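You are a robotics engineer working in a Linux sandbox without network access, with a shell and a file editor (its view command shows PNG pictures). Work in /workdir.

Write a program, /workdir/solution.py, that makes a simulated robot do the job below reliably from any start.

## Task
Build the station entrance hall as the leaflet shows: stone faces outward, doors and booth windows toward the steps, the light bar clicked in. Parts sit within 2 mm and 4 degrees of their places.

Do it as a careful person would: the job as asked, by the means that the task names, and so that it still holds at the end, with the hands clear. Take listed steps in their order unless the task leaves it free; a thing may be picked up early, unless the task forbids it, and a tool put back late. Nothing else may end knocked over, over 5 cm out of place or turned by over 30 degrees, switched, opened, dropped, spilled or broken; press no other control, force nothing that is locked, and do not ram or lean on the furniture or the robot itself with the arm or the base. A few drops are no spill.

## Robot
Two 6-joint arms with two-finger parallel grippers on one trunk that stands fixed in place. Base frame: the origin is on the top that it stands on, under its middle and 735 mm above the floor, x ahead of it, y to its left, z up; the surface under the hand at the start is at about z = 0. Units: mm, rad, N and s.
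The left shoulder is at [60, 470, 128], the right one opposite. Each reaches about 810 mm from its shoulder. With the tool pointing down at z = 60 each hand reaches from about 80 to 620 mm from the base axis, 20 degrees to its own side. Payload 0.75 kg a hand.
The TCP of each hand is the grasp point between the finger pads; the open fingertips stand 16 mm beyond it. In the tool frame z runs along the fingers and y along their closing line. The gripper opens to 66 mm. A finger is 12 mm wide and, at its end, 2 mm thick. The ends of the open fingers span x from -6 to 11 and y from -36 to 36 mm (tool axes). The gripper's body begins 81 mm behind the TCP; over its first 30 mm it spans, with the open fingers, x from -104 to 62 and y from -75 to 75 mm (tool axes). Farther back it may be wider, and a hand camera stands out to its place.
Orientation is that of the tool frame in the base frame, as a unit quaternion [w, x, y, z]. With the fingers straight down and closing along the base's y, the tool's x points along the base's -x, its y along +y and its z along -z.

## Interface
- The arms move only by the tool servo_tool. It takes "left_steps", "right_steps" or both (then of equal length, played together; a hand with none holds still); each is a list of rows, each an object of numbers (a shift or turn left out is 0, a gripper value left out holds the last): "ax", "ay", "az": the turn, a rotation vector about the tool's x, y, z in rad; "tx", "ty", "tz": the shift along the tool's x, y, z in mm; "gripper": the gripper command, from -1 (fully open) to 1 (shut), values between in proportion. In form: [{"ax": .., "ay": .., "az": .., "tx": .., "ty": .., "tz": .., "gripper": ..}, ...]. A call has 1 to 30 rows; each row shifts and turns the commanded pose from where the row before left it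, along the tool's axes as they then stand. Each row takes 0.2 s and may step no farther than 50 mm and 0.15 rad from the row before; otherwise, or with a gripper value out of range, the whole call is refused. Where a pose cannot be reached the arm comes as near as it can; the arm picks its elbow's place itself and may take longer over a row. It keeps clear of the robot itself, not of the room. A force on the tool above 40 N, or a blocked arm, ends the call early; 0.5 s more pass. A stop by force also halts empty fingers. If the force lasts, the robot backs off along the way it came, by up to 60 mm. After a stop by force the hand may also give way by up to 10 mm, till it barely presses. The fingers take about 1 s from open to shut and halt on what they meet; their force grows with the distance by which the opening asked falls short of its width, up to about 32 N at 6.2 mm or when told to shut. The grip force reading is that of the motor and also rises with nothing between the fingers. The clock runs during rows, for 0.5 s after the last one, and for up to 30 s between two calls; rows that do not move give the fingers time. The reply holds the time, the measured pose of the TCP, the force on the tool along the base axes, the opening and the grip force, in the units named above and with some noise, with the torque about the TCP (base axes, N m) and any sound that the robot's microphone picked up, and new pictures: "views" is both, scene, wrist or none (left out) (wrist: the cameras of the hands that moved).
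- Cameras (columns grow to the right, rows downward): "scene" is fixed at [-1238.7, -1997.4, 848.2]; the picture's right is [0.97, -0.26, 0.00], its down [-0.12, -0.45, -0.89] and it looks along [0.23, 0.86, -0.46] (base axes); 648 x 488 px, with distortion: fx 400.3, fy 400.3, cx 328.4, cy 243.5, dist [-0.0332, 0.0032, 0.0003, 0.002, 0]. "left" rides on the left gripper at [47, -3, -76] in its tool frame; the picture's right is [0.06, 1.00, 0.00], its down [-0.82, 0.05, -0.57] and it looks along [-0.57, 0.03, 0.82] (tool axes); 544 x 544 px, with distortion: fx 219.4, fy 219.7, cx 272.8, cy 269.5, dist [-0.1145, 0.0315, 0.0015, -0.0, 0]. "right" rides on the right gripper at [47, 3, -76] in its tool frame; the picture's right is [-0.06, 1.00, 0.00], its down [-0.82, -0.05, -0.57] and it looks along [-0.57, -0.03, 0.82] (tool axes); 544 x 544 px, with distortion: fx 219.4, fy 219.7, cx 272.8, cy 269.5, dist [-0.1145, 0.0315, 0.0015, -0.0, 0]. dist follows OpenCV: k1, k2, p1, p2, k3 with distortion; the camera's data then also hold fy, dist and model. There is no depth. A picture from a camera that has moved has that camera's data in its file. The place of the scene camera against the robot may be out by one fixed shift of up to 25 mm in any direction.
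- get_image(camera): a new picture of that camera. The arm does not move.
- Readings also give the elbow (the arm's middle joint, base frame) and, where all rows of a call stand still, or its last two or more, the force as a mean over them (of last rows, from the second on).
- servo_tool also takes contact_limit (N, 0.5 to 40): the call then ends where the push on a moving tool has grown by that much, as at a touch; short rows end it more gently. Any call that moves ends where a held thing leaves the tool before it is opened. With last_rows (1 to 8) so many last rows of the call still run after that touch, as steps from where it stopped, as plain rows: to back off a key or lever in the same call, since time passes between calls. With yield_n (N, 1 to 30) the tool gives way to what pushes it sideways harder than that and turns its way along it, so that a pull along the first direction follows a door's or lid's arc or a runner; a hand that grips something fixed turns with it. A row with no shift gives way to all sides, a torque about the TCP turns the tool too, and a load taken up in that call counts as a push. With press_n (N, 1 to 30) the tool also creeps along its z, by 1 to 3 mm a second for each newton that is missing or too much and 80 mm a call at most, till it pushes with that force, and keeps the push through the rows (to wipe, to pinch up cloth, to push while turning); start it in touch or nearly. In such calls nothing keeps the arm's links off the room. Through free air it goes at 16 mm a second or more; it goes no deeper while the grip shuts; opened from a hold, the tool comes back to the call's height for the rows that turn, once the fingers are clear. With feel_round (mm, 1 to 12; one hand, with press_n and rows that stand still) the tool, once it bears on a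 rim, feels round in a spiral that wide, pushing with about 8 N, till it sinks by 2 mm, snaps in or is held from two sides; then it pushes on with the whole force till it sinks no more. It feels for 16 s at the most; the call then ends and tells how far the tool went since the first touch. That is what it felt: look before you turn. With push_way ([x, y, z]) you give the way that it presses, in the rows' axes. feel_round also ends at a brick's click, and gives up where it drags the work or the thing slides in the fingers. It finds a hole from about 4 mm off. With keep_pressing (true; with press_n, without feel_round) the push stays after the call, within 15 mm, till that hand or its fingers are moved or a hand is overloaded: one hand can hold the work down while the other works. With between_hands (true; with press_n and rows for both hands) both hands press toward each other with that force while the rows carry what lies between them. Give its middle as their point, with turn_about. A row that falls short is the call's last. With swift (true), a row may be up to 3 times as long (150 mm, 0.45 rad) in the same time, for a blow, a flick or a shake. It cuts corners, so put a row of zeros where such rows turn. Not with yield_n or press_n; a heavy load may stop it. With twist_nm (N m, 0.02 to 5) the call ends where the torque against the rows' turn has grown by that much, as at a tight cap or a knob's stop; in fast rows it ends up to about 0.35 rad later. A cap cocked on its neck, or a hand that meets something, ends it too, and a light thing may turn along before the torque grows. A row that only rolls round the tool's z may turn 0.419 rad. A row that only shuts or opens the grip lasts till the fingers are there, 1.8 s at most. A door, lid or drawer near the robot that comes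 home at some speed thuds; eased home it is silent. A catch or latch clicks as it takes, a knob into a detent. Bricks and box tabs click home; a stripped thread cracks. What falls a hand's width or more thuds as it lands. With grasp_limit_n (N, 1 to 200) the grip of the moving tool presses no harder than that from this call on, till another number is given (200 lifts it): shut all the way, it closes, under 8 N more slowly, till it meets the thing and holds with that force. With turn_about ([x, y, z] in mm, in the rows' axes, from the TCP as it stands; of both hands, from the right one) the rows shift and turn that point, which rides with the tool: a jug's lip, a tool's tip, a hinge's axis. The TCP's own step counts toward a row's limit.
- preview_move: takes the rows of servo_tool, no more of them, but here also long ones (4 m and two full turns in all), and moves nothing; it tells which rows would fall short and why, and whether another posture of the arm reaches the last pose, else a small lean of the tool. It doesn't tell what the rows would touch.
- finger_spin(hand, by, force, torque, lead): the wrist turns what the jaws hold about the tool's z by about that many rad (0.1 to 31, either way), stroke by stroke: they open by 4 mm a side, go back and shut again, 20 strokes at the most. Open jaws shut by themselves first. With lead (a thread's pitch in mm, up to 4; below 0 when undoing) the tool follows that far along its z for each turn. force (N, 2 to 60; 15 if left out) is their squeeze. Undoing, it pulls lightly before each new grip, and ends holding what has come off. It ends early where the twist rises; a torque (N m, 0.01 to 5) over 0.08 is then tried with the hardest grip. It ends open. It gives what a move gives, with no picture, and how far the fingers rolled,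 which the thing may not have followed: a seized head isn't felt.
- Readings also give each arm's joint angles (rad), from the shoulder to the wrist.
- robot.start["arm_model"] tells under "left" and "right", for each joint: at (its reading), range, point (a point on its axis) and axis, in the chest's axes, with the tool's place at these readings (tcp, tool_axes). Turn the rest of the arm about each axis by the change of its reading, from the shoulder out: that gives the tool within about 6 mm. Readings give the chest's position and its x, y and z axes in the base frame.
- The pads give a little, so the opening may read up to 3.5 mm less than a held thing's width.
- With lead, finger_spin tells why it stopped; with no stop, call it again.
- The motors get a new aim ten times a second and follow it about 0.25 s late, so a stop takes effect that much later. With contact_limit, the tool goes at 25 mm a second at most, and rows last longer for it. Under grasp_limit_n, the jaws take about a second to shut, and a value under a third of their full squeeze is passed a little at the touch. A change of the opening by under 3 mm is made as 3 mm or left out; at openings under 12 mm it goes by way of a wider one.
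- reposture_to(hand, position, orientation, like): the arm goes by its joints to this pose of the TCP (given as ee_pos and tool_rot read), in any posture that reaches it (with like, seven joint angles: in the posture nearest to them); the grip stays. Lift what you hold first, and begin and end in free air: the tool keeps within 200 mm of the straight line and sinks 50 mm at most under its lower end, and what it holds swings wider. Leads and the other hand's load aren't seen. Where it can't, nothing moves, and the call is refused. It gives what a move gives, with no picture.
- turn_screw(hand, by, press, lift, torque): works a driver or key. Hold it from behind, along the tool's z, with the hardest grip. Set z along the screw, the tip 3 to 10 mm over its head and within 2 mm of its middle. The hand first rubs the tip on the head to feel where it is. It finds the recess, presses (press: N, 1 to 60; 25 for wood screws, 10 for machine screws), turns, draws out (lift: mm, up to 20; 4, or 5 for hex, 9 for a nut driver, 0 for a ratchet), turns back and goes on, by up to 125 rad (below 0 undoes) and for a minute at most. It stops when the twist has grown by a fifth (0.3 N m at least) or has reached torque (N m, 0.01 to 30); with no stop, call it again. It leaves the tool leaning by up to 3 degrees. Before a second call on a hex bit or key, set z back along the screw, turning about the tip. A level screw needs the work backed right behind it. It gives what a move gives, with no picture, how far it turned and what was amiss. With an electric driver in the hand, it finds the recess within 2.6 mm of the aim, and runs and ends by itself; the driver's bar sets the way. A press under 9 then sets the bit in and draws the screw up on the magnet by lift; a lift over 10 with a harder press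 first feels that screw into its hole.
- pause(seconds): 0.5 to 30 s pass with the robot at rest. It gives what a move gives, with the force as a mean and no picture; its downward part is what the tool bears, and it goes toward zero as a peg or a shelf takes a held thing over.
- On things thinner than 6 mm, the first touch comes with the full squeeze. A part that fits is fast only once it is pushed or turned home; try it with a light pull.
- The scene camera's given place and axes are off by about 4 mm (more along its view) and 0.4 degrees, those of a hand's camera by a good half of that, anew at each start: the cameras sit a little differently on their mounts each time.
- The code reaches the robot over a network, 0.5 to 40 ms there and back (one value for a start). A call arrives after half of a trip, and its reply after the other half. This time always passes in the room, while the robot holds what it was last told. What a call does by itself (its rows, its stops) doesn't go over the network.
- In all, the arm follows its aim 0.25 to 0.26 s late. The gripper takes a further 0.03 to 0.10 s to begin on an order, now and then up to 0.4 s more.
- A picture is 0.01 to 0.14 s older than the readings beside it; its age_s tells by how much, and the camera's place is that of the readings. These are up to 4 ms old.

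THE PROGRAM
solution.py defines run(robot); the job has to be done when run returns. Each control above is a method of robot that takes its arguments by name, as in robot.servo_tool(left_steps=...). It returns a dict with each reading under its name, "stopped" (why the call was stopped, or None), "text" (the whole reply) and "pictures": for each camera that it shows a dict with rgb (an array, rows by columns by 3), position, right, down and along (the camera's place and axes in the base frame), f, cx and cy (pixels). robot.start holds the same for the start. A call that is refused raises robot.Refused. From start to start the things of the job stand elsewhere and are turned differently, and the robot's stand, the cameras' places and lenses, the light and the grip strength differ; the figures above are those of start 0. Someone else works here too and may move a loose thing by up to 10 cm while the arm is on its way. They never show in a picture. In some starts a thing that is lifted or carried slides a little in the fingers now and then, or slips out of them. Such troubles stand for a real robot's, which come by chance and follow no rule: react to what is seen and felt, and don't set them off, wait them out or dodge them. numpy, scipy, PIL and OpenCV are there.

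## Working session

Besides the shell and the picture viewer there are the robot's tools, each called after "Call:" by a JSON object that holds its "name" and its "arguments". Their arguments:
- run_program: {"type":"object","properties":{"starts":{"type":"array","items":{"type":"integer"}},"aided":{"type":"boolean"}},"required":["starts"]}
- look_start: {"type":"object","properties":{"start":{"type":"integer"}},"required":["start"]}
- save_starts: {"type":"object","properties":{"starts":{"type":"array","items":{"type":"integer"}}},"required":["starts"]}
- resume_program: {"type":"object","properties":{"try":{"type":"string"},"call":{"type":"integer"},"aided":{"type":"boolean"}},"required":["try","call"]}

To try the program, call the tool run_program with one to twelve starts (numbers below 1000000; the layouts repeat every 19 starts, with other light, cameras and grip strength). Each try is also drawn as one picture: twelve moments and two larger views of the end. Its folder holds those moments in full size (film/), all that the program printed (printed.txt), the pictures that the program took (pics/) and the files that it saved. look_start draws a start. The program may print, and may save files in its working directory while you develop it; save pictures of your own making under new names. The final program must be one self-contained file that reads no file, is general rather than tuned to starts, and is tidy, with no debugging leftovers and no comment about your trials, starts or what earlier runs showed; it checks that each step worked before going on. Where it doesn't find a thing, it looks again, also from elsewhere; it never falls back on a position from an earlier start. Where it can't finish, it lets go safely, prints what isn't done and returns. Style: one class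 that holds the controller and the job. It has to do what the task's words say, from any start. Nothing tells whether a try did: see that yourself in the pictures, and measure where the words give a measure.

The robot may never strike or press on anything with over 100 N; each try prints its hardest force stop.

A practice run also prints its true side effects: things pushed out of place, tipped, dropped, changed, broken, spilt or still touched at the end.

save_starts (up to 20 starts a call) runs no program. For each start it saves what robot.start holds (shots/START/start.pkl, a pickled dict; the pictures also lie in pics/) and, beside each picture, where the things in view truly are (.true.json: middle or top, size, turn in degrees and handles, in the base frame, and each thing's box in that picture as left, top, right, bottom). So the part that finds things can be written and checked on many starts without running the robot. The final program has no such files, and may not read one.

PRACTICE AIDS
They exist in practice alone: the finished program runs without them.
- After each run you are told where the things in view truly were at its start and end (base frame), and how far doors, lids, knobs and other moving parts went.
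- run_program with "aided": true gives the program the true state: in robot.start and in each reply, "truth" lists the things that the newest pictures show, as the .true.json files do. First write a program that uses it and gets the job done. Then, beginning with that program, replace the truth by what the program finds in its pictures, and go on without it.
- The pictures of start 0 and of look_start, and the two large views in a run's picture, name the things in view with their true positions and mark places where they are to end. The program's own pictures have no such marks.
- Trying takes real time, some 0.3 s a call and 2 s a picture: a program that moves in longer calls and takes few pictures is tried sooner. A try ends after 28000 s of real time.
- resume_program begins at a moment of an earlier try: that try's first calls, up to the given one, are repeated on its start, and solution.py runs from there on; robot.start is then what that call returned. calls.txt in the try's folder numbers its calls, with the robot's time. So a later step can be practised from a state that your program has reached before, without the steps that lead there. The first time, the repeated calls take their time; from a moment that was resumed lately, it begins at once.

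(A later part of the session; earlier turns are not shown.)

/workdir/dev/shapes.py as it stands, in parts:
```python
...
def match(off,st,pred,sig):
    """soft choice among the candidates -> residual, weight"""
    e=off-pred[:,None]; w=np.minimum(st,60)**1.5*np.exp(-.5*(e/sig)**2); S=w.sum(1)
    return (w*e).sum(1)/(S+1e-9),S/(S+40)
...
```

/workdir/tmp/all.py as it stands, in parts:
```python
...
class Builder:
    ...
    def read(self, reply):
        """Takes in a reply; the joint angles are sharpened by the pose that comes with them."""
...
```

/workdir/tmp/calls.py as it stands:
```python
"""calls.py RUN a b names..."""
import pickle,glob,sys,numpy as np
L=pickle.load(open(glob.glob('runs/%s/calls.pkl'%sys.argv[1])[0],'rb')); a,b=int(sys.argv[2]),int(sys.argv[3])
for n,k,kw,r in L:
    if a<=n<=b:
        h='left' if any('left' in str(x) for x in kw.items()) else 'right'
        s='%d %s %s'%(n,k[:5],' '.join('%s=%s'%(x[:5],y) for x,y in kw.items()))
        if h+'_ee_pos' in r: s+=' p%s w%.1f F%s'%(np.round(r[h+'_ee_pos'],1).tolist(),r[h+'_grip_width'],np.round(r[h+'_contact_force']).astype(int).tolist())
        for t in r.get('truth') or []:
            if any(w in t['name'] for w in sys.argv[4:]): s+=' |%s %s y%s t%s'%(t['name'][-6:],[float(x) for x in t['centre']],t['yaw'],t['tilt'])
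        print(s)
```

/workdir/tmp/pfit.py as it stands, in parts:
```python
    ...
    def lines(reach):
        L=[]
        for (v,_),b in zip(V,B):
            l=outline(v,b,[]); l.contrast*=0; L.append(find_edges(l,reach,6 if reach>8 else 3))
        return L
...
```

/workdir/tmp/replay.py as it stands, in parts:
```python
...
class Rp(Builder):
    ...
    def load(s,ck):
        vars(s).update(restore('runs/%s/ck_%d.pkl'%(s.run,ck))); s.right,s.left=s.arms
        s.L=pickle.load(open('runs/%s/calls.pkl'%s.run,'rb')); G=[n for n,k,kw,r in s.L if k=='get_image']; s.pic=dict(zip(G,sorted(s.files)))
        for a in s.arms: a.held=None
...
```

```bash
cd /workdir && grep -n -B12 -A22 "#427 STOP" runs/045_start109/log.txt | cut -c1-190; python tmp/calls.py 045_start109 416 438 column | cut -c1-220
```

```text
208-           at (302.4 -379.9 79.8) yaw 178.8 tilt 0.4 truth [ 302. -380.   80.] 179 2 goal [-1.0 0.7 10.8 | 0.3 -0.3 -1.2]
209-#404 631s c152   bring to 3.5 -> [-0.3 -0.6 1.1 | 0.1 0.4 -0.3] F [0.4 1.  1.7]
210-#405 632s c152   bring to 0.0 -> [0.2 -0.6 -0.1 | 0.1 -0.1 -0.1] F [0.3 0.8 1.9]
211-#407 634s c152   press False (0.0 0.2 -0.2)F13 (0.1 0.1 -0.1)F6
212-#409 634s c155   gauge n 36 *0.59/3.0(0.5) 0.59/3.0(1.0) 0.45/3.9(8.2) 0.49/4.0(8.8) change [0.1 -0.2 0.5 | -0.1 -0.0 -0.0] cams 0.1/0.53 0.4/0.80 low 0.26/36/bench
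213-           at (304.0 -381.7 69.5) yaw -179.8 tilt 1.0 truth [ 304. -381.   69.] 180 1 goal [0.4 -0.5 0.5 | 1.0 -0.1 0.2]
214-#414 640s c157   gauge n 51 *0.74/3.8(0.5) 0.74/3.8(0.6) 0.73/3.8(1.2) change [0.3 -0.2 0.3 | -0.2 0.1 0.1] cams 0.1/0.67 0.2/0.80 low 0.21/23/bench
215-           at (304.1 -380.3 69.3) yaw -179.9 tilt 0.2 truth [ 304. -380.   69.] 180 0 goal [0.3 -0.2 0.3 | -0.2 0.1 0.1]
216-#414 640s c157 === step 8 column
217-#418 651s c158 take right column point [ 0  0 86] axis [0. 1. 0.] cost 0.0 tool z [ 0.  0. -1.] x [0. 1. 0.]
218-#423 663s c158   refine share 0.74 n 33 [0.3 0.3 -0.3 | 0.0 0.0 -1.1]
219-#425 664s c158   refine share 0.35 n 35 [-0.6 0.1 0.0 | 0.0 0.0 0.1]
220:   #427 STOP/NOTE stopped in row 2 (right hand): the force on the tool passed its limit at 48 N (the readings are from after the stop); the commanded pose is now the measured one | stops
221-   #429 STOP/NOTE stopped in row 2 (right hand): the force on the tool passed its limit at 49 N (the readings are from after the stop); the commanded pose is now the measured one | stops
222-   #431 STOP/NOTE stopped in row 2 (right hand): the force on the tool passed its limit at 47 N (the readings are from after the stop); the commanded pose is now the measured one | stops
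223-   #433 STOP/NOTE stopped in row 2 (right hand): the force on the tool passed its limit at 40 N (the readings are from after the stop); the commanded pose is now the measured one | stops
224-Setback: the hand does not come to rest at the column.
225-#442 687s c160 inspect column merit 0.82 share 0.70 front 0.0 at (235.9 -123.9 61.8) yaw -88.2 tilt 0.0 truth [ 235. -125.   62.] -89 0
226-#442 687s c161 take right column point [ 0  0 86] axis [0. 1. 0.] cost 0.0 tool z [ 0.  0. -1.] x [-0.01  1.    0.  ]
227-#446 695s c161   refine share 0.80 n 32 [-0.9 -1.1 0.2 | 0.0 0.0 -0.7]
228-#448 697s c161   refine share 0.60 n 36 [-0.1 0.2 -0.1 | 0.0 0.0 -0.4]
229-#450 699s c161   taken opening 9.8 [-1.0 -0.0 -0.2 | 0.0 -0.1 -0.0]
230-#455 711s c162   watch from [-75. 222. 174.] 2
231-#457 711s c163   gauge n 50 *0.49/1.5(1.0) 0.53/1.6(2.6) 0.36/2.0(14.3) 0.39/1.8(14.2) change [-0.5 0.4 0.9 | -0.2 0.3 0.0] cams 0.3/0.68 0.2/0.81 low 0.67/40/booth
232-           at (298.5 -346.0 90.7) yaw -90.2 tilt 1.4 truth [ 298. -346.   92.] -90 2 goal [-6.2 3.0 21.7 | 0.7 1.2 -0.2]
233-#458 714s c163   bring to 11.0 -> [-3.5 -0.5 7.2 | -0.2 0.4 0.1] F [-0.5 -0.7  1.5]
234-#459 715s c163   bring to 9.0 -> [-0.5 -0.0 8.1 | -0.1 0.1 0.1] F [-1.6 -0.2 -0.6]
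235-#461 715s c166   gauge n 47 *0.49/1.3(0.8) 0.50/1.3(1.6) 0.30/1.9(10.5) 0.32/1.8(10.1) change [-0.5 -0.1 0.6 | -0.4 0.3 0.0] cams 0.6/0.68 0.2/0.80 low 0.75/18/side w
236-           at (302.9 -347.8 77.5) yaw -89.9 tilt 0.5 truth [ 303. -348.   78.] -90 0 goal [-0.9 -0.1 8.5 | -0.5 0.2 0.1]
237-#462 718s c166   bring to 3.5 -> [-1.0 0.0 1.8 | 0.2 0.0 -0.0] F [ 1.3 -0.6  1.4]
238-#463 719s c166   bring to 0.0 -> [-0.2 0.1 -0.1 | 0.1 0.1 -0.1] F [-0.6 -0.3  1.4]
239-#465 721s c166   press False (-0.1 -0.1 -0.1)F9 (0.0 -0.5 0.0)F1
240-#467 721s c168   gauge n 39 *0.40/1.3(0.6) 0.40/1.3(0.7) 0.30/1.8(11.0) 0.27/1.9(9.8) change [-0.3 -0.6 0.3 | -0.4 0.2 -0.0] cams 0.6/0.63 0.2/0.81 low 0.74/270/window
241-           at (303.9 -348.9 69.1) yaw -90.2 tilt 0.0 truth [ 304. -349.   69.] -90 1 goal [0.2 -0.7 0.1 | 0.0 -0.0 -0.2]
242-#472 726s c170   gauge n 58 *0.68/2.6(0.3) 0.68/2.6(0.5) 0.65/2.6(1.4) change [0.2 0.0 0.3 | -0.0 0.0 -0.1] cams 0.5/0.68 0.3/0.80 low 0.69/44/booth
416 servo right=4 p[301.1, -380.8, 168.9] w38.8 F[0, 1, -2] |column [235.0, 35.0, 62.0] y-90.0 t0 |column [235.0, -5.0, 62.0] y-90.0 t0 |column [235.0, -45.0, 62.0] y-90.0 t0 |column [235.0, -85.0, 62.0] y-90.0 t0 |colum
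417 previ left_=25 |column [235.0, 35.0, 62.0] y-90.0 t0 |column [235.0, -5.0, 62.0] y-90.0 t0 |column [235.0, -45.0, 62.0] y-90.0 t0 |column [235.0, -85.0, 62.0] y-90.0 t0 |column [235.0, -125.0, 62.0] y-90.0 t0 |column
418 servo left_=28 p[208.4, 396.8, 246.9] w66.1 F[1, -1, 2] |column [235.0, 35.0, 62.0] y-90.0 t0 |column [235.0, -5.0, 62.0] y-90.0 t0 |column [235.0, -45.0, 62.0] y-90.0 t0 |column [235.0, -85.0, 62.0] y-90.0 t0 |colum
419 servo right=1 p[301.8, -380.1, 170.8] w23.8 F[1, 1, -1] |column [235.0, 35.0, 62.0] y-90.0 t0 |column [235.0, -5.0, 62.0] y-90.0 t0 |column [235.0, -45.0, 62.0] y-90.0 t0 |column [235.0, -85.0, 62.0] y-90.0 t0 |colum
420 previ right=28 |column [235.0, 35.0, 62.0] y-90.0 t0 |column [235.0, -5.0, 62.0] y-90.0 t0 |column [235.0, -45.0, 62.0] y-90.0 t0 |column [235.0, -85.0, 62.0] y-90.0 t0 |column [235.0, -125.0, 62.0] y-90.0 t0 |column
421 servo right=30 p[244.8, -223.4, 169.8] w23.8 F[-1, -2, -1] |column [235.0, 35.0, 62.0] y-90.0 t0 |column [235.0, -5.0, 62.0] y-90.0 t0 |column [235.0, -45.0, 62.0] y-90.0 t0 |column [235.0, -85.0, 62.0] y-90.0 t0 |co
422 servo right=14 p[240.8, -120.4, 141.9] w23.8 F[-2, -3, 0] |column [235.0, 35.0, 62.0] y-90.0 t0 |column [235.0, -5.0, 62.0] y-90.0 t0 |column [235.0, -45.0, 62.0] y-90.0 t0 |column [235.0, -85.0, 62.0] y-90.0 t0 |col
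423 get_i camer=right |column [235.0, 35.0, 62.0] y-90.0 t0 |column [235.0, -5.0, 62.0] y-90.0 t0 |column [235.0, -45.0, 62.0] y-90.0 t0 |column [235.0, -85.0, 62.0] y-90.0 t0 |column [235.0, -125.0, 62.0] y-90.0 t0 |col
424 servo right=4 p[240.1, -115.3, 124.7] w24.1 F[0, 0, 17] |column [235.0, 35.0, 62.0] y-90.0 t0 |column [235.0, -5.0, 62.0] y-90.0 t0 |column [235.0, -45.0, 62.0] y-90.0 t0 |column [235.0, -85.0, 62.0] y-90.0 t0 |colum
425 get_i camer=right |column [235.0, 35.0, 62.0] y-90.0 t0 |column [235.0, -5.0, 62.0] y-90.0 t0 |column [235.0, -45.0, 62.0] y-90.0 t0 |column [235.0, -85.0, 62.0] y-90.0 t0 |column [235.0, -123.0, 62.0] y-90.0 t2 |col
426 servo right=4 p[237.1, -106.7, 125.4] w24.1 F[0, 2, 37] |column [235.0, 35.0, 62.0] y-90.0 t0 |column [235.0, -5.0, 62.0] y-90.0 t0 |column [235.0, -45.0, 62.0] y-90.0 t0 |column [235.0, -85.0, 62.0] y-90.0 t0 |colum
427 servo right=2 p[236.6, -107.1, 126.0] w23.8 F[-1, 0, 3] |column [235.0, 35.0, 62.0] y-90.0 t0 |column [235.0, -5.0, 62.0] y-90.0 t0 |column [235.0, -45.0, 62.0] y-90.0 t0 |column [235.0, -85.0, 62.0] y-90.0 t0 |colum
428 servo right=2 p[233.9, -106.5, 125.1] w24.1 F[-2, 2, 27] |column [235.0, 35.0, 62.0] y-90.0 t0 |column [235.0, -5.0, 62.0] y-90.0 t0 |column [235.0, -45.0, 62.0] y-90.0 t0 |column [235.0, -85.0, 62.0] y-90.0 t0 |colu
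429 servo right=2 p[234.0, -106.6, 125.6] w24.1 F[-1, -1, 3] |column [235.0, 35.0, 62.0] y-90.0 t0 |column [235.0, -5.0, 62.0] y-90.0 t0 |column [235.0, -45.0, 62.0] y-90.0 t0 |column [235.0, -85.0, 62.0] y-90.0 t0 |colu
430 servo right=2 p[234.6, -107.3, 125.1] w24.1 F[-2, 0, 31] |column [235.0, 35.0, 62.0] y-90.0 t0 |column [235.0, -5.0, 62.0] y-90.0 t0 |column [235.0, -45.0, 62.0] y-90.0 t0 |column [235.0, -85.0, 62.0] y-90.0 t0 |colu
431 servo right=2 p[236.7, -108.9, 126.0] w23.8 F[-1, -2, 4] |column [235.0, 35.0, 62.0] y-90.0 t0 |column [235.0, -5.0, 62.0] y-90.0 t0 |column [235.0, -45.0, 62.0] y-90.0 t0 |column [235.0, -85.0, 62.0] y-90.0 t0 |colu
432 servo right=2 p[236.5, -108.6, 125.2] w24.1 F[0, 1, 30] |column [235.0, 35.0, 62.0] y-90.0 t0 |column [235.0, -5.0, 62.0] y-90.0 t0 |column [235.0, -45.0, 62.0] y-90.0 t0 |column [235.0, -85.0, 62.0] y-90.0 t0 |colum
433 servo right=2 p[235.6, -109.9, 125.8] w24.1 F[-1, 0, 5] |column [235.0, 35.0, 62.0] y-90.0 t0 |column [235.0, -5.0, 62.0] y-90.0 t0 |column [235.0, -45.0, 62.0] y-90.0 t0 |column [235.0, -85.0, 62.0] y-90.0 t0 |colum
434 servo right=1 p[235.4, -109.0, 125.7] w38.8 F[1, 2, 2] |column [235.0, 35.0, 62.0] y-90.0 t0 |column [235.0, -5.0, 62.0] y-90.0 t0 |column [235.0, -45.0, 62.0] y-90.0 t0 |column [235.0, -85.0, 62.0] y-90.0 t0 |column
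435 servo right=4 p[235.1, -109.1, 149.2] w38.8 F[1, 0, -2] |column [235.0, 35.0, 62.0] y-90.0 t0 |column [235.0, -5.0, 62.0] y-90.0 t0 |column [235.0, -45.0, 62.0] y-90.0 t0 |column [235.0, -85.0, 62.0] y-90.0 t0 |colum
436 previ right=19 |column [235.0, 35.0, 62.0] y-90.0 t0 |column [235.0, -5.0, 62.0] y-90.0 t0 |column [235.0, -45.0, 62.0] y-90.0 t0 |column [235.0, -85.0, 62.0] y-90.0 t0 |column [234.0, -126.0, 62.0] y-90.0 t2 |column
437 servo right=30 p[198.0, -175.2, 195.9] w38.8 F[1, 3, 2] |column [235.0, 35.0, 62.0] y-90.0 t0 |column [235.0, -5.0, 62.0] y-90.0 t0 |column [235.0, -45.0, 62.0] y-90.0 t0 |column [235.0, -85.0, 62.0] y-90.0 t0 |colum
438 servo right=7 p[187.5, -188.2, 197.8] w38.8 F[0, 3, 1] |column [235.0, 35.0, 62.0] y-90.0 t0 |column [235.0, -5.0, 62.0] y-90.0 t0 |column [235.0, -45.0, 62.0] y-90.0 t0 |column [235.0, -85.0, 62.0] y-90.0 t0 |column
```

```bash
cd /workdir && grep -n -B32 -A16 "#691 STOP" runs/045_start92/log.txt | cut -c1-190; python tmp/calls.py 045_start92 682 700 | cut -c1-220; cat tmp/calls.py
```

```text
335-           at (303.3 -216.2 69.2) yaw -0.1 tilt 0.2 truth [ 303. -216.   69.] 0 0 goal [-0.2 -0.1 0.2 | 0.1 -0.2 -0.1]
336-#631 935s c212 === step 10 column
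337-#635 945s c213 take right column point [ 0  0 86] axis [0. 1. 0.] cost 0.1 tool z [ 0.    0.17 -0.98] x [0.01 0.98 0.17]
338-#639 951s c213   refine share 0.84 n 24 [0.1 -0.7 -0.2 | 0.0 0.0 0.7]
339-#641 952s c213   refine share 0.64 n 30 [0.1 0.1 0.1 | 0.0 0.0 0.1]
340-#647 958s c213   taken opening 10.0 [0.7 -0.0 -1.3 | 0.0 -0.1 0.0]
341-#652 969s c214   watch from [-73. 179. 149.] 2
342-#654 969s c217   gauge n 45 *0.60/2.2(1.7) 0.59/2.2(1.8) 0.54/2.2(3.0) change [-0.2 1.7 0.8 | 0.6 0.2 -0.0] cams 0.5/0.79 0.2/0.78 low 0.74/28/column
343-           at (301.4 -181.0 97.5) yaw -90.0 tilt 2.1 truth [ 301. -181.   98.] -91 2 goal [-2.8 4.8 28.6 | 2.0 0.6 0.0]
344-#655 973s c217   bring to 11.0 -> [1.7 -1.1 10.1 | 0.3 -0.3 -0.1] F [ 0.9 -0.3  1. ]
345-#656 974s c217   bring to 9.0 -> [-1.3 -2.1 8.7 | -0.3 0.2 -0.1] F [-1.  -3.  -1.1]
346-#658 974s c220   gauge n 47 *0.61/1.8(0.4) 0.60/1.9(0.4) 0.48/2.2(3.3) 0.55/2.1(3.0) change [-0.3 -0.1 0.3 | -0.1 0.2 -0.0] cams 0.3/0.77 0.3/0.76 low 0.72/32/column
347-           at (302.7 -185.4 78.2) yaw -90.1 tilt 0.5 truth [ 303. -186.   78.] -91 1 goal [-1.2 -1.9 9.2 | -0.5 0.2 -0.1]
348-#659 978s c220   bring to 3.5 -> [-0.2 1.8 5.0 | 0.6 0.2 -0.2] F [-0.8 -1.1  8.9]
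349-#660 979s c220   bring to 8.0 -> [-1.5 0.3 7.4 | 0.1 0.1 0.3] F [ 0.1 -0.9 -2.6]
350-#661 980s c220   bring to 3.5 -> [1.4 1.3 5.1 | 0.3 -0.4 -0.0] F [-0.9 -0.2  9.8]
351-#662 981s c220   bring to 8.0 -> [0.0 -1.2 8.4 | 0.2 -0.2 -0.1] F [ 0.4  0.6 -1.6]
352-#663 982s c220   bring to 9.0 -> [0.1 -1.8 7.9 | -0.3 0.2 -0.1] F [-1.6 -2.4 -0.5]
353-#665 982s c223   gauge n 47 *0.59/2.2(0.3) 0.60/2.3(0.4) 0.57/2.3(2.5) change [-0.3 0.0 0.1 | -0.0 0.2 -0.0] cams 0.3/0.77 0.3/0.78 low 0.72/16/booth
354-           at (303.9 -185.3 77.0) yaw -90.1 tilt 0.4 truth [ 304. -186.   77.] -91 0 goal [-0.0 -1.8 8.0 | -0.4 0.2 -0.1]
355-#666 985s c223   bring to 3.5 -> [-0.6 0.4 2.9 | 0.1 -0.1 0.1] F [0.  0.5 1.7]
356-#667 986s c223   bring to 1.8 -> [-0.8 -0.1 2.2 | 0.3 0.1 0.1] F [ 1.  -0.2  1.5]
357-#668 987s c223   bring to 0.0 -> [-0.1 0.6 0.7 | 0.2 -0.1 0.1] F [-2.7 -3.4  0.3]
358-#670 989s c223   press False (-0.1 0.1 -0.4)F10 (-0.1 0.1 -0.4)F1
359-#672 989s c226   gauge n 43 *0.55/2.1(0.6) 0.55/2.0(0.8) 0.41/2.2(7.2) 0.37/2.0(11.2) change [-0.1 -0.5 0.6 | -0.4 0.1 -0.0] cams 0.3/0.75 0.4/0.78 low 0.73/35/column
360-           at (303.8 -183.7 69.9) yaw -89.9 tilt 0.2 truth [ 304. -184.   69.] -90 0 goal [0.2 0.1 0.9 | -0.2 -0.1 0.1]
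361-#677 995s c228   gauge n 62 *0.75/2.8(0.2) 0.75/2.8(0.3) 0.72/2.8(2.4) change [0.1 0.1 0.1 | -0.1 0.0 -0.1] cams 0.2/0.78 0.2/0.78 low 0.76/37/column
362-           at (303.8 -183.8 69.1) yaw -90.1 tilt 0.1 truth [ 304. -184.   69.] -90 0 goal [0.1 0.1 0.1 | -0.1 0.0 -0.1]
363-#677 995s c228 === step 11 column
364-#681 1005s c229 take right column point [ 0  0 86] axis [0. 1. 0.] cost 0.1 tool z [-0.    0.17 -0.98] x [-0.02  0.98  0.17]
365-#685 1012s c230   refine share 0.82 n 20 [0.1 -1.4 -0.1 | 0.0 0.0 -0.6]
366-#687 1013s c230   refine share 0.66 n 23 [-1.0 0.5 -0.0 | 0.0 0.0 0.0]
367:   #691 STOP/NOTE stopped in row 2 (right hand): the force on the tool passed its limit at 48 N (the readings are from after the stop); the commanded pose is now the measured one | stops
368-   #695 STOP/NOTE stopped in row 2 (right hand): the force on the tool passed its limit at 41 N (the readings are from after the stop); the commanded pose is now the measured one | stops
369-Setback: the hand does not come to rest at the column.
370-#705 1037s c232 inspect column merit 0.90 share 0.81 front 0.0 at (234.7 95.9 61.5) yaw -91.1 tilt 0.0 truth [235.  96.  62.] -90 0
371-#707 1043s c233 take right column point [ 0  0 86] axis [0. 1. 0.] cost 0.1 tool z [ 0.    0.17 -0.98] x [0.02 0.98 0.17]
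372-#712 1054s c234   refine share 0.79 n 23 [-0.1 -0.1 0.0 | 0.0 0.0 -0.8]
373-#714 1055s c234   refine share 0.64 n 34 [0.2 -0.1 0.1 | 0.0 0.0 0.3]
374-#719 1059s c234   taken opening 10.0 [-0.7 0.0 -1.2 | -0.0 -0.1 -0.0]
375-#725 1075s c235   watch from [ 79. 253. 109.] 2
376-#727 1075s c237   gauge n 35 *0.54/2.2(1.9) 0.56/2.0(2.6) 0.43/2.6(7.9) 0.46/2.6(5.9) change [0.3 -0.3 1.8 | -0.1 -0.2 0.0] cams 0.4/0.78 0.9/0.73 low 0.50/27/side w
377-           at (304.4 -151.8 95.7) yaw 90.3 tilt 0.5 truth [ 304. -152.   96.] 91 0 goal [1.0 0.4 26.7 | 0.5 -0.3 0.3]
378-#728 1079s c237   bring to 11.0 -> [0.5 -0.9 10.6 | 0.1 -0.1 0.3] F [-0.6  0.5  1. ]
379-#729 1080s c237   bring to 9.0 -> [-1.5 1.0 8.8 | 0.4 0.4 -0.1] F [-0.8 -2.2 -0.4]
380-#731 1080s c240   gauge n 37 *0.55/2.3(0.5) 0.55/2.2(0.6) 0.43/2.9(16.6) 0.43/2.9(17.3) change [0.3 -0.0 0.4 | 0.1 -0.2 0.0] cams 0.6/0.78 0.7/0.75 low 0.60/19/side w
381-           at (302.5 -151.3 78.6) yaw 89.8 tilt 0.6 truth [ 302. -152.   78.] 91 0 goal [-1.6 0.9 9.6 | 0.5 0.4 -0.2]
382-#732 1084s c240   bring to 3.5 -> [-0.2 -0.0 2.6 | 0.3 -0.2 -0.3] F [0.9 0.4 1.1]
383-#733 1084s c240   bring to 0.0 -> [-0.4 -0.1 0.1 | -0.1 -0.1 -0.1] F [-1.6 -2.4 -0.1]
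682 servo right=1 p[306.0, -185.0, 167.7] w24.1 F[1, 0, -1]
683 previ right=23
684 servo right=20 p[238.6, 100.1, 137.5] w24.1 F[-2, -8, -2]
685 get_i camer=right
686 servo right=4 p[237.6, 100.5, 119.2] w24.1 F[3, 6, 9]
687 get_i camer=right
688 servo right=4 p[225.3, 103.5, 118.2] w24.1 F[0, 3, 18]
689 servo right=2 p[222.5, 101.3, 116.8] w24.8 F[-7, -8, 25]
690 servo right=2 p[226.7, 107.1, 118.1] w24.4 F[-3, 3, 38]
691 servo right=2 p[225.7, 108.3, 118.7] w24.1 F[1, 4, 4]
692 servo right=2 p[223.7, 102.8, 117.5] w24.4 F[-1, 3, 16]
693 servo right=2 p[224.2, 103.7, 117.4] w24.4 F[-5, -6, 24]
694 servo right=2 p[224.3, 101.5, 117.5] w24.8 F[-8, -10, 28]
695 servo right=2 p[240.5, 101.3, 119.5] w24.1 F[2, 5, 5]
696 servo right=1 p[239.7, 100.7, 119.6] w38.9 F[0, -1, 0]
697 servo right=4 p[239.7, 99.3, 143.2] w38.9 F[-3, -8, -3]
698 previ right=25
699 servo right=26 p[255.8, -428.4, 256.9] w38.9 F[2, 1, 1]
700 previ left_=15
"""calls.py RUN a b names..."""
import pickle,glob,sys,numpy as np
L=pickle.load(open(glob.glob('runs/%s/calls.pkl'%sys.argv[1])[0],'rb')); a,b=int(sys.argv[2]),int(sys.argv[3])
for n,k,kw,r in L:
    if a<=n<=b:
        h='left' if any('left' in str(x) for x in kw.items()) else 'right'
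        s='%d %s %s'%(n,k[:5],' '.join('%s=%s'%(x[:5],y) for x,y in kw.items()))
        if h+'_ee_pos' in r: s+=' p%s w%.1f F%s'%(np.round(r[h+'_ee_pos'],1).tolist(),r[h+'_grip_width'],np.round(r[h+'_contact_force']).astype(int).tolist())
        for t in r.get('truth') or []:
            if any(w in t['name'] for w in sys.argv[4:]): s+=' |%s %s y%s t%s'%(t['name'][-6:],[float(x) for x in t['centre']],t['yaw'],t['tilt'])
        print(s)
```

```bash
cd /workdir && cat > tmp/t3.py <<'E'
import pickle,glob,re,numpy as np
allF=[]
for d in sorted(glob.glob('runs/04[135]_start*')):
    L={n:(k,kw,r) for n,k,kw,r in pickle.load(open(d+'/calls.pkl','rb'))}; lines=open(d+'/log.txt').read().split('\n')
    for i,l in enumerate(lines):
        m=re.match(r'#(\d+) .* take (\w+) (.*) point',l)
        if not m: continue
        n=int(m[1])+1; hand=m[2]
        end=next((x for x in lines[i+1:] if 'taken' in x or 'Setback' in x or 'no way' in x),'')
        if 'no way' in end: continue
        while n in L and L[n][0]!='get_image': n+=1
        F=[]
        while n in L and len(F)<12:
            k,kw,r=L[n]; n+=1
            if k=='get_image': F.append(None); continue
            if k!='servo_tool' or kw.get(hand+'_steps',1)==1: break
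            F.append(r[hand+'_contact_force'][2])
        f=[x for x in F if x is not None]
        if not f: continue
        allF.append(max(f))
        if max(f)>5.5 or 'come to rest' in end: print(d[5:],m[1],m[3],' '.join('|' if x is None else '%.0f'%x for x in F),end[-45:] if 'Setback' in end else '')
print(len(allF),np.percentile(allF,[50,90,95,98,99]))
E
python tmp/t3.py
```

```text
041_start58 68 light bar | 1 | 8 3 -1 -1 -1 
041_start62 622 ceiling frame | 1 | 1 -2 1 -2 1 -2 1 -2 d does not come to rest at the ceiling frame.
041_start64 168 bench | 1 | 8 -1 -0 -3 -1 -2 -1 
041_start65 910 turret | 7 | -2 etback: the turret is no longer where it was.
041_start71 93 dome | 1 | 6 -2 0 2 -2 
043_start82 502 column | 7 | 2 -3 -0 -0 
043_start84 895 turret | 8 | -2 etback: the turret is no longer where it was.
043_start85 172 booth | 12 | Setback: the booth is no longer where it was.
043_start85 196 booth | 7 | -3 Setback: the booth is no longer where it was.
043_start85 213 booth | 6 | 11 -1 0 -2 k: the fingers did not get hold of the booth.
043_start88 646 column | 1 | 4 5 6 8 8 
045_start103 898 light bar | 0 | 4 6 
045_start109 418 column | 17 | 37 3 27 3 31 4 30 5 the hand does not come to rest at the column.
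045_start92 681 column | 9 | 18 25 38 4 16 24 28 5 the hand does not come to rest at the column.
045_start93 378 door wall | -0 | 0 -2 -1 -0 -0 1 -0 1  hand does not come to rest at the door wall.
045_start93 845 turret | -1 | -0 -2 -2 -1 -2 -2 -0 0 the hand does not come to rest at the turret.
045_start96 272 booth | 1 | 1 -1 0 -1 0 -3 2 -3 -3  the hand does not come to rest at the booth.
654 [1.6   2.3   2.7   4.776 7.547]
```

```bash
cd /workdir && for r in runs/045_start*; do echo $r; awk '/step 98 final/{f=1} f' $r/log.txt | grep -E " ceiling frame share| roof share| turret share| dome share|straight|bring to|gauge n|at \(" | sed -E 's/^#[0-9]+ [0-9]+s c[0-9]+ +//' | awk '/share/{printf "%s %s %s  ", $1,$(NF-6),$(NF-5); next} /straight/{print $0; next} /^ +at/{print "      seen",$2,$3,"truth",$10,$11,$12; next} /bring/{print "      bring",$5,$6}' ; done
```

```text
runs/045_start103
ceiling [0.5 -0.5  roof [1.2 -0.5  turret [1.3 -0.3  dome [1.1 -0.0        seen (352.7 -199.5 truth [ 352. -200.
      seen (351.6 -200.8 truth [ 351. -202.
      seen (352.3 -200.4 truth [ 352. -202.
straight False
ceiling [-0.1 -0.8  roof [0.8 -1.2  turret [0.7 -1.1  dome [0.5 -1.0        seen (352.5 -200.0 truth [ 352. -201.
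straight False
ceiling [-0.1 -0.9  roof [0.7 -1.0  turret [0.6 -1.0  dome [0.4 -1.0  straight True
runs/045_start104
ceiling [0.5 -0.2  roof [0.6 -0.1  turret [0.2 -0.2  dome [-0.2 -0.3  straight True
runs/045_start109
ceiling [-0.1 -0.1  roof [0.9 0.1  turret [0.7 -0.3  dome [0.3 -0.3  straight True
runs/045_start91
ceiling [0.4 -0.2  roof [1.5 0.1  turret [1.5 0.1  dome [1.2 0.1        seen (352.7 -299.2 truth [ 353. -299.
      seen (352.1 -299.2 truth [ 352. -299.
      seen (351.2 -300.0 truth [ 351. -300.
      seen (352.1 -300.6 truth [ 352. -301.
straight False
ceiling [0.2 -0.5  roof [0.9 -0.9  turret [0.6 -0.8  dome [0.2 -0.8        seen (352.3 -300.5 truth [ 352. -301.
straight False
ceiling [0.2 -0.5  roof [0.9 -1.0  turret [0.5 -0.9  dome [0.3 -0.9  straight True
runs/045_start92
ceiling [0.1 0.1  roof [0.5 0.5  turret [-0.0 0.5  dome [-0.5 0.6  straight True
runs/045_start93
ceiling [-0.3 -0.8  roof [0.2 -1.1  turret [-0.1 -1.1  dome [-0.3 -1.2        seen (352.8 -200.8 truth [ 352. -202.
      seen (352.6 -200.7 truth [ 352. -202.
      seen (353.3 -199.6 truth [ 353. -200.
      seen (350.4 -200.4 truth [ 350. -201.
      seen (351.9 -200.4 truth [ 352. -201.
straight False
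ceiling [0.1 -0.5  roof [0.9 -0.5  turret [0.9 -0.4  dome [0.4 -0.2  straight True
runs/045_start94
ceiling [-0.1 -0.4  roof [0.6 -0.2  turret [0.6 -0.6  dome [0.4 -0.8  straight True
runs/045_start95
ceiling [0.2 -0.0  roof [1.1 0.3  turret [1.0 0.1  dome [0.9 0.2  straight True
runs/045_start96
ceiling [-0.1 0.8  roof [0.3 -0.0  turret [-0.1 -0.3  dome [-0.5 -0.2  straight True
runs/045_start98
ceiling [0.1 -0.3  roof [0.8 -0.8  turret [0.5 -1.0  dome [0.1 -0.8        seen (352.0 -200.1 truth [ 352. -200.
straight False
ceiling [0.0 -0.3  roof [-0.1 -0.8  turret [-0.3 -1.0  dome [-0.7 -1.0        seen (351.3 -199.2 truth [ 351. -199.
      seen (351.5 -200.0 truth [ 351. -200.
      seen (351.7 -200.0 truth [ 352. -200.
straight False
ceiling [-0.3 0.1  roof [0.1 -0.4  turret [-0.0 0.0  dome [-0.3 -0.0  straight True
```

```bash
cd /workdir && for x in "103 does not go into" "103 out of reach" "96 out of reach" "92 has not stayed" "91 has left"; do s=${x%% *}; p=${x#* }; echo "=== $x"; grep -B7 -A3 "$p" runs/045_start$s/log.txt | cut -c1-175 | head -12; done
```

```text
=== 103 does not go into
           at (370.2 -157.7 34.0) yaw 88.9 tilt 1.0 truth [ 369. -158.   29.] 89 1 BAD goal [0.3 -1.8 9.5 | -0.3 -0.9 -1.1]
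#310 400s c111   bring to 3.5 -> [0.9 1.0 4.5 | 0.0 -0.4 -0.2] F [-3.1 -3.6  4.3]
#311 401s c111   bring to 1.8 -> [1.0 1.1 4.4 | 0.2 -0.2 -0.1] F [-1.7 -1.  10.2]
#312 401s c111   bring to 8.0 -> [0.7 1.1 7.8 | -0.1 -0.1 -0.1] F [ 1.7 -1.5 -2.3]
#313 402s c111   bring to 3.5 -> [0.5 1.4 4.7 | 0.0 -0.5 0.1] F [ 1.3 -0.1  4.5]
#314 403s c111   bring to 1.8 -> [0.6 1.4 4.6 | 0.2 -0.4 -0.0] F [-0.5 -0.3  9. ]
#315 404s c111   bring to 8.0 -> [0.7 0.2 7.8 | 0.2 0.0 -0.2] F [ 2.2  0.8 -2.7]
Setback: the bench does not go into its place.
#321 418s c112 set down at [ 152. -208.    0.] up [0. 0. 1.]
#324 422s c112   gauge n 29 *0.88/1.5(2.2) 0.90/1.5(3.7) change [0.7 -0.0 -1.9 | -0.0 -1.9 0.0] cams 0.6/0.88
           at (164.4 -226.1 32.1) yaw -91.2 tilt 2.1 truth [ 165. -226.   29.] -91 1
=== 103 out of reach
#485 646s c154   gauge n 98 *0.80/1.4(0.3) 0.77/1.2(2.9) 0.79/1.2(1.4) change [-0.2 0.1 0.1 | -0.1 -0.0 0.1] cams 0.4/0.79 0.4/0.77 low 0.46/30/bench
           at (369.7 -119.5 66.2) yaw -179.9 tilt 0.1 truth [ 369. -120.   66.] 180 0 goal [-0.2 0.1 0.1 | -0.1 -0.0 0.1]
#485 646s c154 === step 5 side wall
#488 654s c155 take right side wall point [ 0  0 84] axis [0. 1. 0.] cost 0.1 tool z [-0.    0.17 -0.98] x [-0.01  0.98  0.17]
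#493 665s c155   refine share 0.86 n 38 [0.1 1.2 0.9 | 0.0 0.0 -0.2]
#495 667s c155   refine share 0.70 n 58 [-0.5 -0.0 -0.0 | 0.0 0.0 -0.2]
#498 670s c155   taken opening 4.2 [-0.9 0.0 0.0 | -0.0 -0.3 -0.0]
Setback: a pose is out of reach.
#501 678s c156 set down at [ 218. -252.    9.] up [0. 0. 1.]
#504 682s c157   gauge n 22 *0.63/2.7(2.2) 0.66/2.8(3.8) change [1.0 2.2 -0.9 | 1.0 -0.7 -0.0] cams 0.5/0.78 low 0.58/23/bench
           at (224.0 -272.5 82.2) yaw 89.5 tilt 1.0 truth [ 224. -271.   82.] 90 1
=== 96 out of reach
#939 1455s c345   bring to 2.0 -> [0.8 2.0 4.4 | 0.7 -0.5 -0.3] F [4.2 2.7 3.5]
#940 1456s c345   bring to 0.6 -> [-0.9 1.7 2.8 | 0.5 -0.2 0.2] F [-0.1  0.1  5.3]
#941 1457s c345   bring to -0.3 -> [-0.5 1.8 1.3 | 0.5 -0.3 0.2] F [-0.5  0.   6.2]
#943 1459s c345   press False (0.0 0.0 -0.1)F12 (-0.1 -0.1 0.1)F-1
#945 1459s c348   gauge n 111 0.33/-0.1(1.0) *0.53/0.4(9.8) 0.51/-0.2(8.0) 0.51/-0.2(7.9) change [9.1 0.7 1.5 | 1.3 -17.1 0.1] cams 0.3/0.51 3.0/0.56 low 0.47/467/roof
           at (353.9 -198.3 195.5) yaw 0.7 tilt 17.5 truth [ 354. -198.  196.] -180 19 goal [8.2 2.4 3.4 | 1.4 -17.5 0.7]
#946 1463s c348   bring to 8.4 -> [8.4 3.7 10.7 | 1.8 -17.6 0.5] F [-3.1 -2.4 -1.4]
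Setback: a pose is out of reach.
#952 1479s c349 set down at [ 174. -208.    0.] up [0. 0. 1.]
#955 1486s c350   gauge n 70 *0.67/0.9(2.1) 0.67/0.8(2.6) change [-1.3 -2.1 0.8 | -1.8 1.1 0.0] cams 0.5/0.53 low 0.45/32/door w
           at (157.4 -200.1 46.0) yaw -124.0 tilt 2.4 truth [ 159. -199.   46.] 56 1
=== 92 has not stayed
#557 834s c188   bring to 0.4 -> [0.2 -0.4 1.5 | 0.1 -0.1 0.1] F [0.7 1.8 1.3]
#558 835s c188   bring to 0.0 -> [0.6 -0.1 0.2 | -0.1 -0.2 0.0] F [-4.4 -3.3  1.9]
#560 837s c188   press False (-0.3 0.3 -0.1)F9 (-0.5 0.2 -0.1)F-0
#562 837s c190   gauge n 46 0.37/1.5(2.6) *0.52/1.6(4.9) 0.43/1.6(8.5) 0.44/1.6(8.7) change [-4.9 -1.4 1.0 | -1.3 2.8 -0.0] cams 0.2/0.73 0.3/0.79 low 0.71/25/column
           at (303.5 -215.7 70.1) yaw -90.1 tilt 1.4 truth [ 303. -216.   69.] -91 0 goal [0.1 -0.9 1.1 | -1.3 -0.3 -0.1]
#567 842s c192   gauge n 73 0.32/-1.2(1.3) 0.34/-1.0(2.6) *0.32/0.9(27.3) change [-2.5 -1.2 -7.3 | -15.6 -11.8 3.8] cams 0.2/0.78 0.2/0.80 low 0.73/86/side w
           at (289.9 -203.6 58.6) yaw -87.8 tilt 19.5 truth [ 303. -248.   69.] 90 0 BAD goal [-2.5 -1.2 -7.3 | -15.6 -11.8 3.8]
Setback: the column has not stayed in its place.
#577 863s c195 inspect column merit 0.91 share 0.82 front 0.0 at (258.4 -196.3 22.2) yaw -111.2 tilt 99.0 truth [ 259. -197.   23.] -111 98
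#577 863s c197 take right column point [ 0  0 86] axis [-1. -0. -0.] cost 5.3 tool z [ 0.71 -0.26 -0.66] x [-0.6   0.26 -0.75]
#581 870s c197   refine share 0.79 n 65 [0.1 -0.4 -0.9 | -1.2 0.5 0.2]
=== 91 has left
#394 584s c125   gauge n 55 *0.78/1.7(0.9) 0.80/1.7(1.1) 0.74/1.8(3.9) change [0.0 -0.2 0.2 | 0.4 0.1 -0.2] cams 0.4/0.80 0.2/0.78 low 0.52/50/bench
           at (370.2 -380.8 66.2) yaw -0.2 tilt 0.4 truth [ 370. -380.   66.] 0 0 goal [0.0 -0.2 0.2 | 0.4 0.1 -0.2]
#394 584s c125 === step 6 door wall
#397 592s c126 take right door wall point [ 0  0 84] axis [-0. -1. -0.] cost 0.0 tool z [ 0.  0. -1.] x [-0.03 -1.    0.  ]
#401 599s c126   refine share 0.81 n 138 [-0.8 -0.0 0.9 | 0.0 0.0 -0.1]
#403 600s c126   refine share 0.80 n 127 [0.1 0.1 0.0 | 0.0 0.0 -0.0]
#407 604s c126   taken opening 4.7 [-0.3 0.0 -0.6 | -0.0 -0.2 -0.0]
Setback: the door wall has left the fingers.
#415 613s c128 inspect door wall merit 0.92 share 0.81 front 2.2 at (349.3 -63.3 59.2) yaw -89.4 tilt 0.0 truth [350. -64.  59.] -90 0
#415 613s c128 take right door wall point [ 0  0 84] axis [-0. -1. -0.] cost 0.0 tool z [ 0.  0. -1.] x [-0.02 -1.    0.  ]
#419 620s c128   refine share 0.78 n 110 [-1.0 -0.8 0.9 | 0.0 0.0 -0.1]
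```

```bash
cd /workdir && awk '/=== step 9 column/{f=1} /has not stayed/{if(f){print; exit}} f' runs/045_start92/log.txt | cut -c1-185 | head -50; python - <<'E'
import pickle,numpy as np
L=pickle.load(open('runs/045_start92/calls.pkl','rb'))
for n,k,kw,r in L:
    if 556<=n<=568:
        s='%d %s %s'%(n,k[:5],kw)
        if 'right_ee_pos' in r: s+=' p%s w%.1f gf %.1f F%s'%(np.round(r['right_ee_pos'],1).tolist(),r['right_grip_width'],r['right_gripper_force'],np.round(r['right_contact_force']).astype(int).tolist())
        for t in r.get('truth') or []:
            if t['name']=='column' and -235<t['centre'][1]<-170: s+=' |%s t%s'%([float(x) for x in t['centre']],t['tilt'])
        print(s)
E
ls runs/045_start92/o | awk -F_ '$1>540 && $1<570'
```

```text
#504 764s c174 === step 9 column
#507 772s c174 take right column point [ 0  0 86] axis [0. 1. 0.] cost 0.0 tool z [ 0.  0. -1.] x [-0.02  1.    0.  ]
#512 783s c175   refine share 0.85 n 33 [-0.1 -1.3 -0.3 | 0.0 0.0 -0.6]
#514 784s c175   refine share 0.70 n 38 [-0.1 0.3 0.1 | 0.0 0.0 -0.2]
#520 790s c175   taken opening 10.0 [2.5 -0.0 -1.2 | 0.0 0.5 -0.0]
#525 802s c176   watch from [-70. 182. 144.] 2
#527 802s c178   gauge n 48 *0.54/1.6(1.7) 0.52/1.5(3.7) 0.58/1.8(6.8) change [-0.7 -1.7 0.1 | -1.1 0.4 0.0] cams 0.3/0.75 0.3/0.78 low 0.72/18/column
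           at (299.9 -214.3 98.4) yaw -90.1 tilt 0.8 truth [ 300. -214.   91.] -91 1 BAD goal [-4.1 2.4 29.4 | 0.7 0.4 -0.1]
#528 806s c178   bring to 11.0 -> [-1.3 -0.8 12.5 | 0.4 -0.1 0.0] F [0.7 0.1 6.1]
#529 806s c178   bring to 9.0 -> [1.6 0.8 11.9 | 0.3 -0.3 0.1] F [-2.3 -3.6  4.9]
#531 806s c180   gauge n 53 0.41/1.1(2.2) 0.44/1.4(3.8) *0.60/1.8(6.7) change [-5.0 0.2 -6.2 | 0.0 3.1 -0.9] cams 0.4/0.74 0.4/0.77 low 0.72/21/column
           at (302.8 -215.4 74.7) yaw -90.8 tilt 2.4 truth [ 303. -216.   74.] -90 2 goal [-3.1 1.0 5.7 | 0.3 2.3 -0.8]
#532 810s c180   bring to 3.5 -> [-2.0 2.0 5.8 | 0.5 0.2 0.5] F [2.  3.  3.2]
#533 811s c180   bring to 8.0 -> [-0.9 -4.5 6.3 | -0.4 0.4 0.1] F [-0.3 -1.1 -2.2]
#534 812s c180   bring to 3.5 -> [1.9 -1.5 5.8 | 0.2 -0.1 0.1] F [ 1.7  0.  10.8]
#535 813s c180   bring to 8.0 -> [0.2 -2.4 9.0 | -0.1 -0.0 0.1] F [-0.4 -0.5 -2.8]
#536 814s c180   bring to 9.0 -> [-0.9 0.7 8.2 | -0.1 0.3 0.1] F [-1.9 -3.3 -0.7]
#538 814s c183   gauge n 52 0.30/1.4(1.6) *0.62/1.7(5.9) 0.61/1.6(6.3) change [-5.9 -2.2 -0.7 | -1.3 3.5 -0.1] cams 0.1/0.76 0.2/0.78 low 0.74/22/column
           at (302.9 -216.2 76.5) yaw -89.1 tilt 1.6 truth [ 303. -217.   76.] -90 2 goal [-1.4 -1.4 7.6 | -1.4 0.7 0.9]
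#539 817s c183   bring to 3.5 -> [-1.1 2.5 5.2 | 0.6 -0.0 -0.3] F [2.3 3.1 1.5]
#540 818s c183   bring to 8.0 -> [-1.1 -0.2 8.7 | 0.1 0.1 0.1] F [-0.1  0.  -2.6]
#541 819s c183   bring to 3.5 -> [1.2 0.1 5.0 | 0.1 -0.1 -0.2] F [-1.  -0.2  8.5]
#542 819s c183   bring to 8.0 -> [1.2 -2.3 7.6 | -0.3 -0.2 -0.1] F [-0.2 -0.9 -1.3]
#543 820s c183   bring to 9.0 -> [-2.2 0.4 8.9 | -0.1 0.0 0.2] F [ 0.4  0.4 -2.3]
#545 820s c185   gauge n 53 0.31/1.3(0.6) *0.62/1.8(5.4) 0.62/1.7(6.0) change [-5.4 -0.4 -0.3 | -0.4 3.2 0.0] cams 0.3/0.74 0.3/0.79 low 0.75/328/door w
           at (301.6 -215.6 77.6) yaw -89.8 tilt 0.5 truth [ 302. -216.   78.] -90 0 goal [-1.9 0.0 8.6 | -0.5 -0.2 0.2]
#546 824s c185   bring to 3.5 -> [-1.6 3.6 4.9 | 0.7 -0.1 0.1] F [-1.   0.5  9.4]
#547 824s c185   bring to 8.0 -> [-1.9 -1.4 4.9 | -0.2 0.2 0.1] F [-2.2 -1.6 -0.7]
#548 825s c185   bring to 3.5 -> [0.9 0.2 4.3 | 0.2 -0.3 0.2] F [-1.4  0.4  7.1]
#549 826s c185   bring to 8.0 -> [-0.3 -1.1 8.8 | 0.4 0.1 -0.4] F [ 1.1  1.2 -2.4]
#550 827s c185   bring to 9.0 -> [2.2 -2.5 8.2 | -0.3 -0.1 -0.3] F [-1.8 -2.9 -0.9]
#552 827s c187   gauge n 54 0.45/1.7(3.1) *0.59/2.0(5.7) 0.57/2.0(6.0) change [-5.7 0.1 0.0 | 0.1 3.4 0.0] cams 0.1/0.75 0.3/0.78 low 0.75/72/side w
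           at (306.0 -218.4 77.6) yaw -90.3 tilt 0.2 truth [ 306. -219.   77.] -91 0 goal [2.3 -2.5 8.6 | -0.2 0.0 -0.3]
#553 830s c188   bring to 3.5 -> [-0.9 0.7 5.6 | 0.5 -0.1 0.1] F [2.2 1.9 0.7]
#554 831s c188   bring to 8.0 -> [-1.1 -2.6 8.9 | -0.0 -0.1 -0.0] F [ 0.6 -0.5 -1.8]
#555 832s c188   bring to 3.5 -> [0.3 0.1 3.5 | 0.4 -0.1 -0.1] F [-0.6  0.8  0.5]
#556 833s c188   bring to 1.8 -> [-0.4 -0.4 2.7 | 0.1 -0.1 0.5] F [1.2 1.4 2. ]
#557 834s c188   bring to 0.4 -> [0.2 -0.4 1.5 | 0.1 -0.1 0.1] F [0.7 1.8 1.3]
#558 835s c188   bring to 0.0 -> [0.6 -0.1 0.2 | -0.1 -0.2 0.0] F [-4.4 -3.3  1.9]
#560 837s c188   press False (-0.3 0.3 -0.1)F9 (-0.5 0.2 -0.1)F-0
#562 837s c190   gauge n 46 0.37/1.5(2.6) *0.52/1.6(4.9) 0.43/1.6(8.5) 0.44/1.6(8.7) change [-4.9 -1.4 1.0 | -1.3 2.8 -0.0] cams 0.2/0.73 0.3/0.79 low 0.71/25/column
           at (303.5 -215.7 70.1) yaw -90.1 tilt 1.4 truth [ 303. -216.   69.] -91 0 goal [0.1 -0.9 1.1 | -1.3 -0.3 -0.1]
#567 842s c192   gauge n 73 0.32/-1.2(1.3) 0.34/-1.0(2.6) *0.32/0.9(27.3) change [-2.5 -1.2 -7.3 | -15.6 -11.8 3.8] cams 0.2/0.78 0.2/0.80 low 0.73/86/side w
           at (289.9 -203.6 58.6) yaw -87.8 tilt 19.5 truth [ 303. -248.   69.] 90 0 BAD goal [-2.5 -1.2 -7.3 | -15.6 -11.8 3.8]
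Setback: the column has not stayed in its place.
556 servo {'right_steps': 2} p[304.7, -217.6, 119.5] w11.5 gf 32.5 F[1, 1, 2] |[303.0, -217.0, 71.0] t0
557 servo {'right_steps': 2} p[305.0, -217.6, 118.3] w11.5 gf 33.0 F[1, 2, 1] |[304.0, -217.0, 70.0] t0
558 servo {'right_steps': 1} p[305.3, -216.5, 116.9] w11.5 gf 32.8 F[-4, -3, 2] |[304.0, -216.0, 69.0] t0
559 servo {'right_steps': 3} p[305.0, -216.2, 116.8] w11.5 gf 32.7 F[1, 0, 9] |[304.0, -216.0, 69.0] t0
560 servo {'right_steps': 2} p[304.8, -216.3, 116.8] w11.5 gf 33.2 F[-2, -2, 0] |[303.0, -216.0, 69.0] t0
561 get_i {'camera': 'right'} |[303.0, -216.0, 69.0] t0
562 get_i {'camera': 'left'} |[303.0, -216.0, 69.0] t0
563 servo {'right_steps': 1} p[304.9, -216.3, 117.1] w11.5 gf 33.0 F[-3, -2, 0] |[303.0, -216.0, 69.0] t0
564 servo {'right_steps': 1} p[305.3, -215.7, 117.2] w23.7 gf 0.0 F[-1, 0, 0] |[307.0, -216.0, 70.0] t4
565 servo {'right_steps': 4} p[305.5, -213.9, 147.0] w23.7 gf 0.2 F[0, 0, -2] |[258.0, -199.0, 23.0] t98
566 get_i {'camera': 'right'} |[259.0, -197.0, 23.0] t98
567 get_i {'camera': 'left'} |[259.0, -197.0, 23.0] t98
568 servo {'right_steps': 1} p[304.0, -212.2, 148.4] w38.5 gf 0.0 F[1, 0, -2] |[259.0, -197.0, 23.0] t98
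0545_gauge_l.jpg
0545_gauge_r.jpg
0552_gauge_l.jpg
0552_gauge_r.jpg
0562_gauge_l.jpg
0562_gauge_r.jpg
0567_gauge_l.jpg
0567_gauge_r.jpg
```

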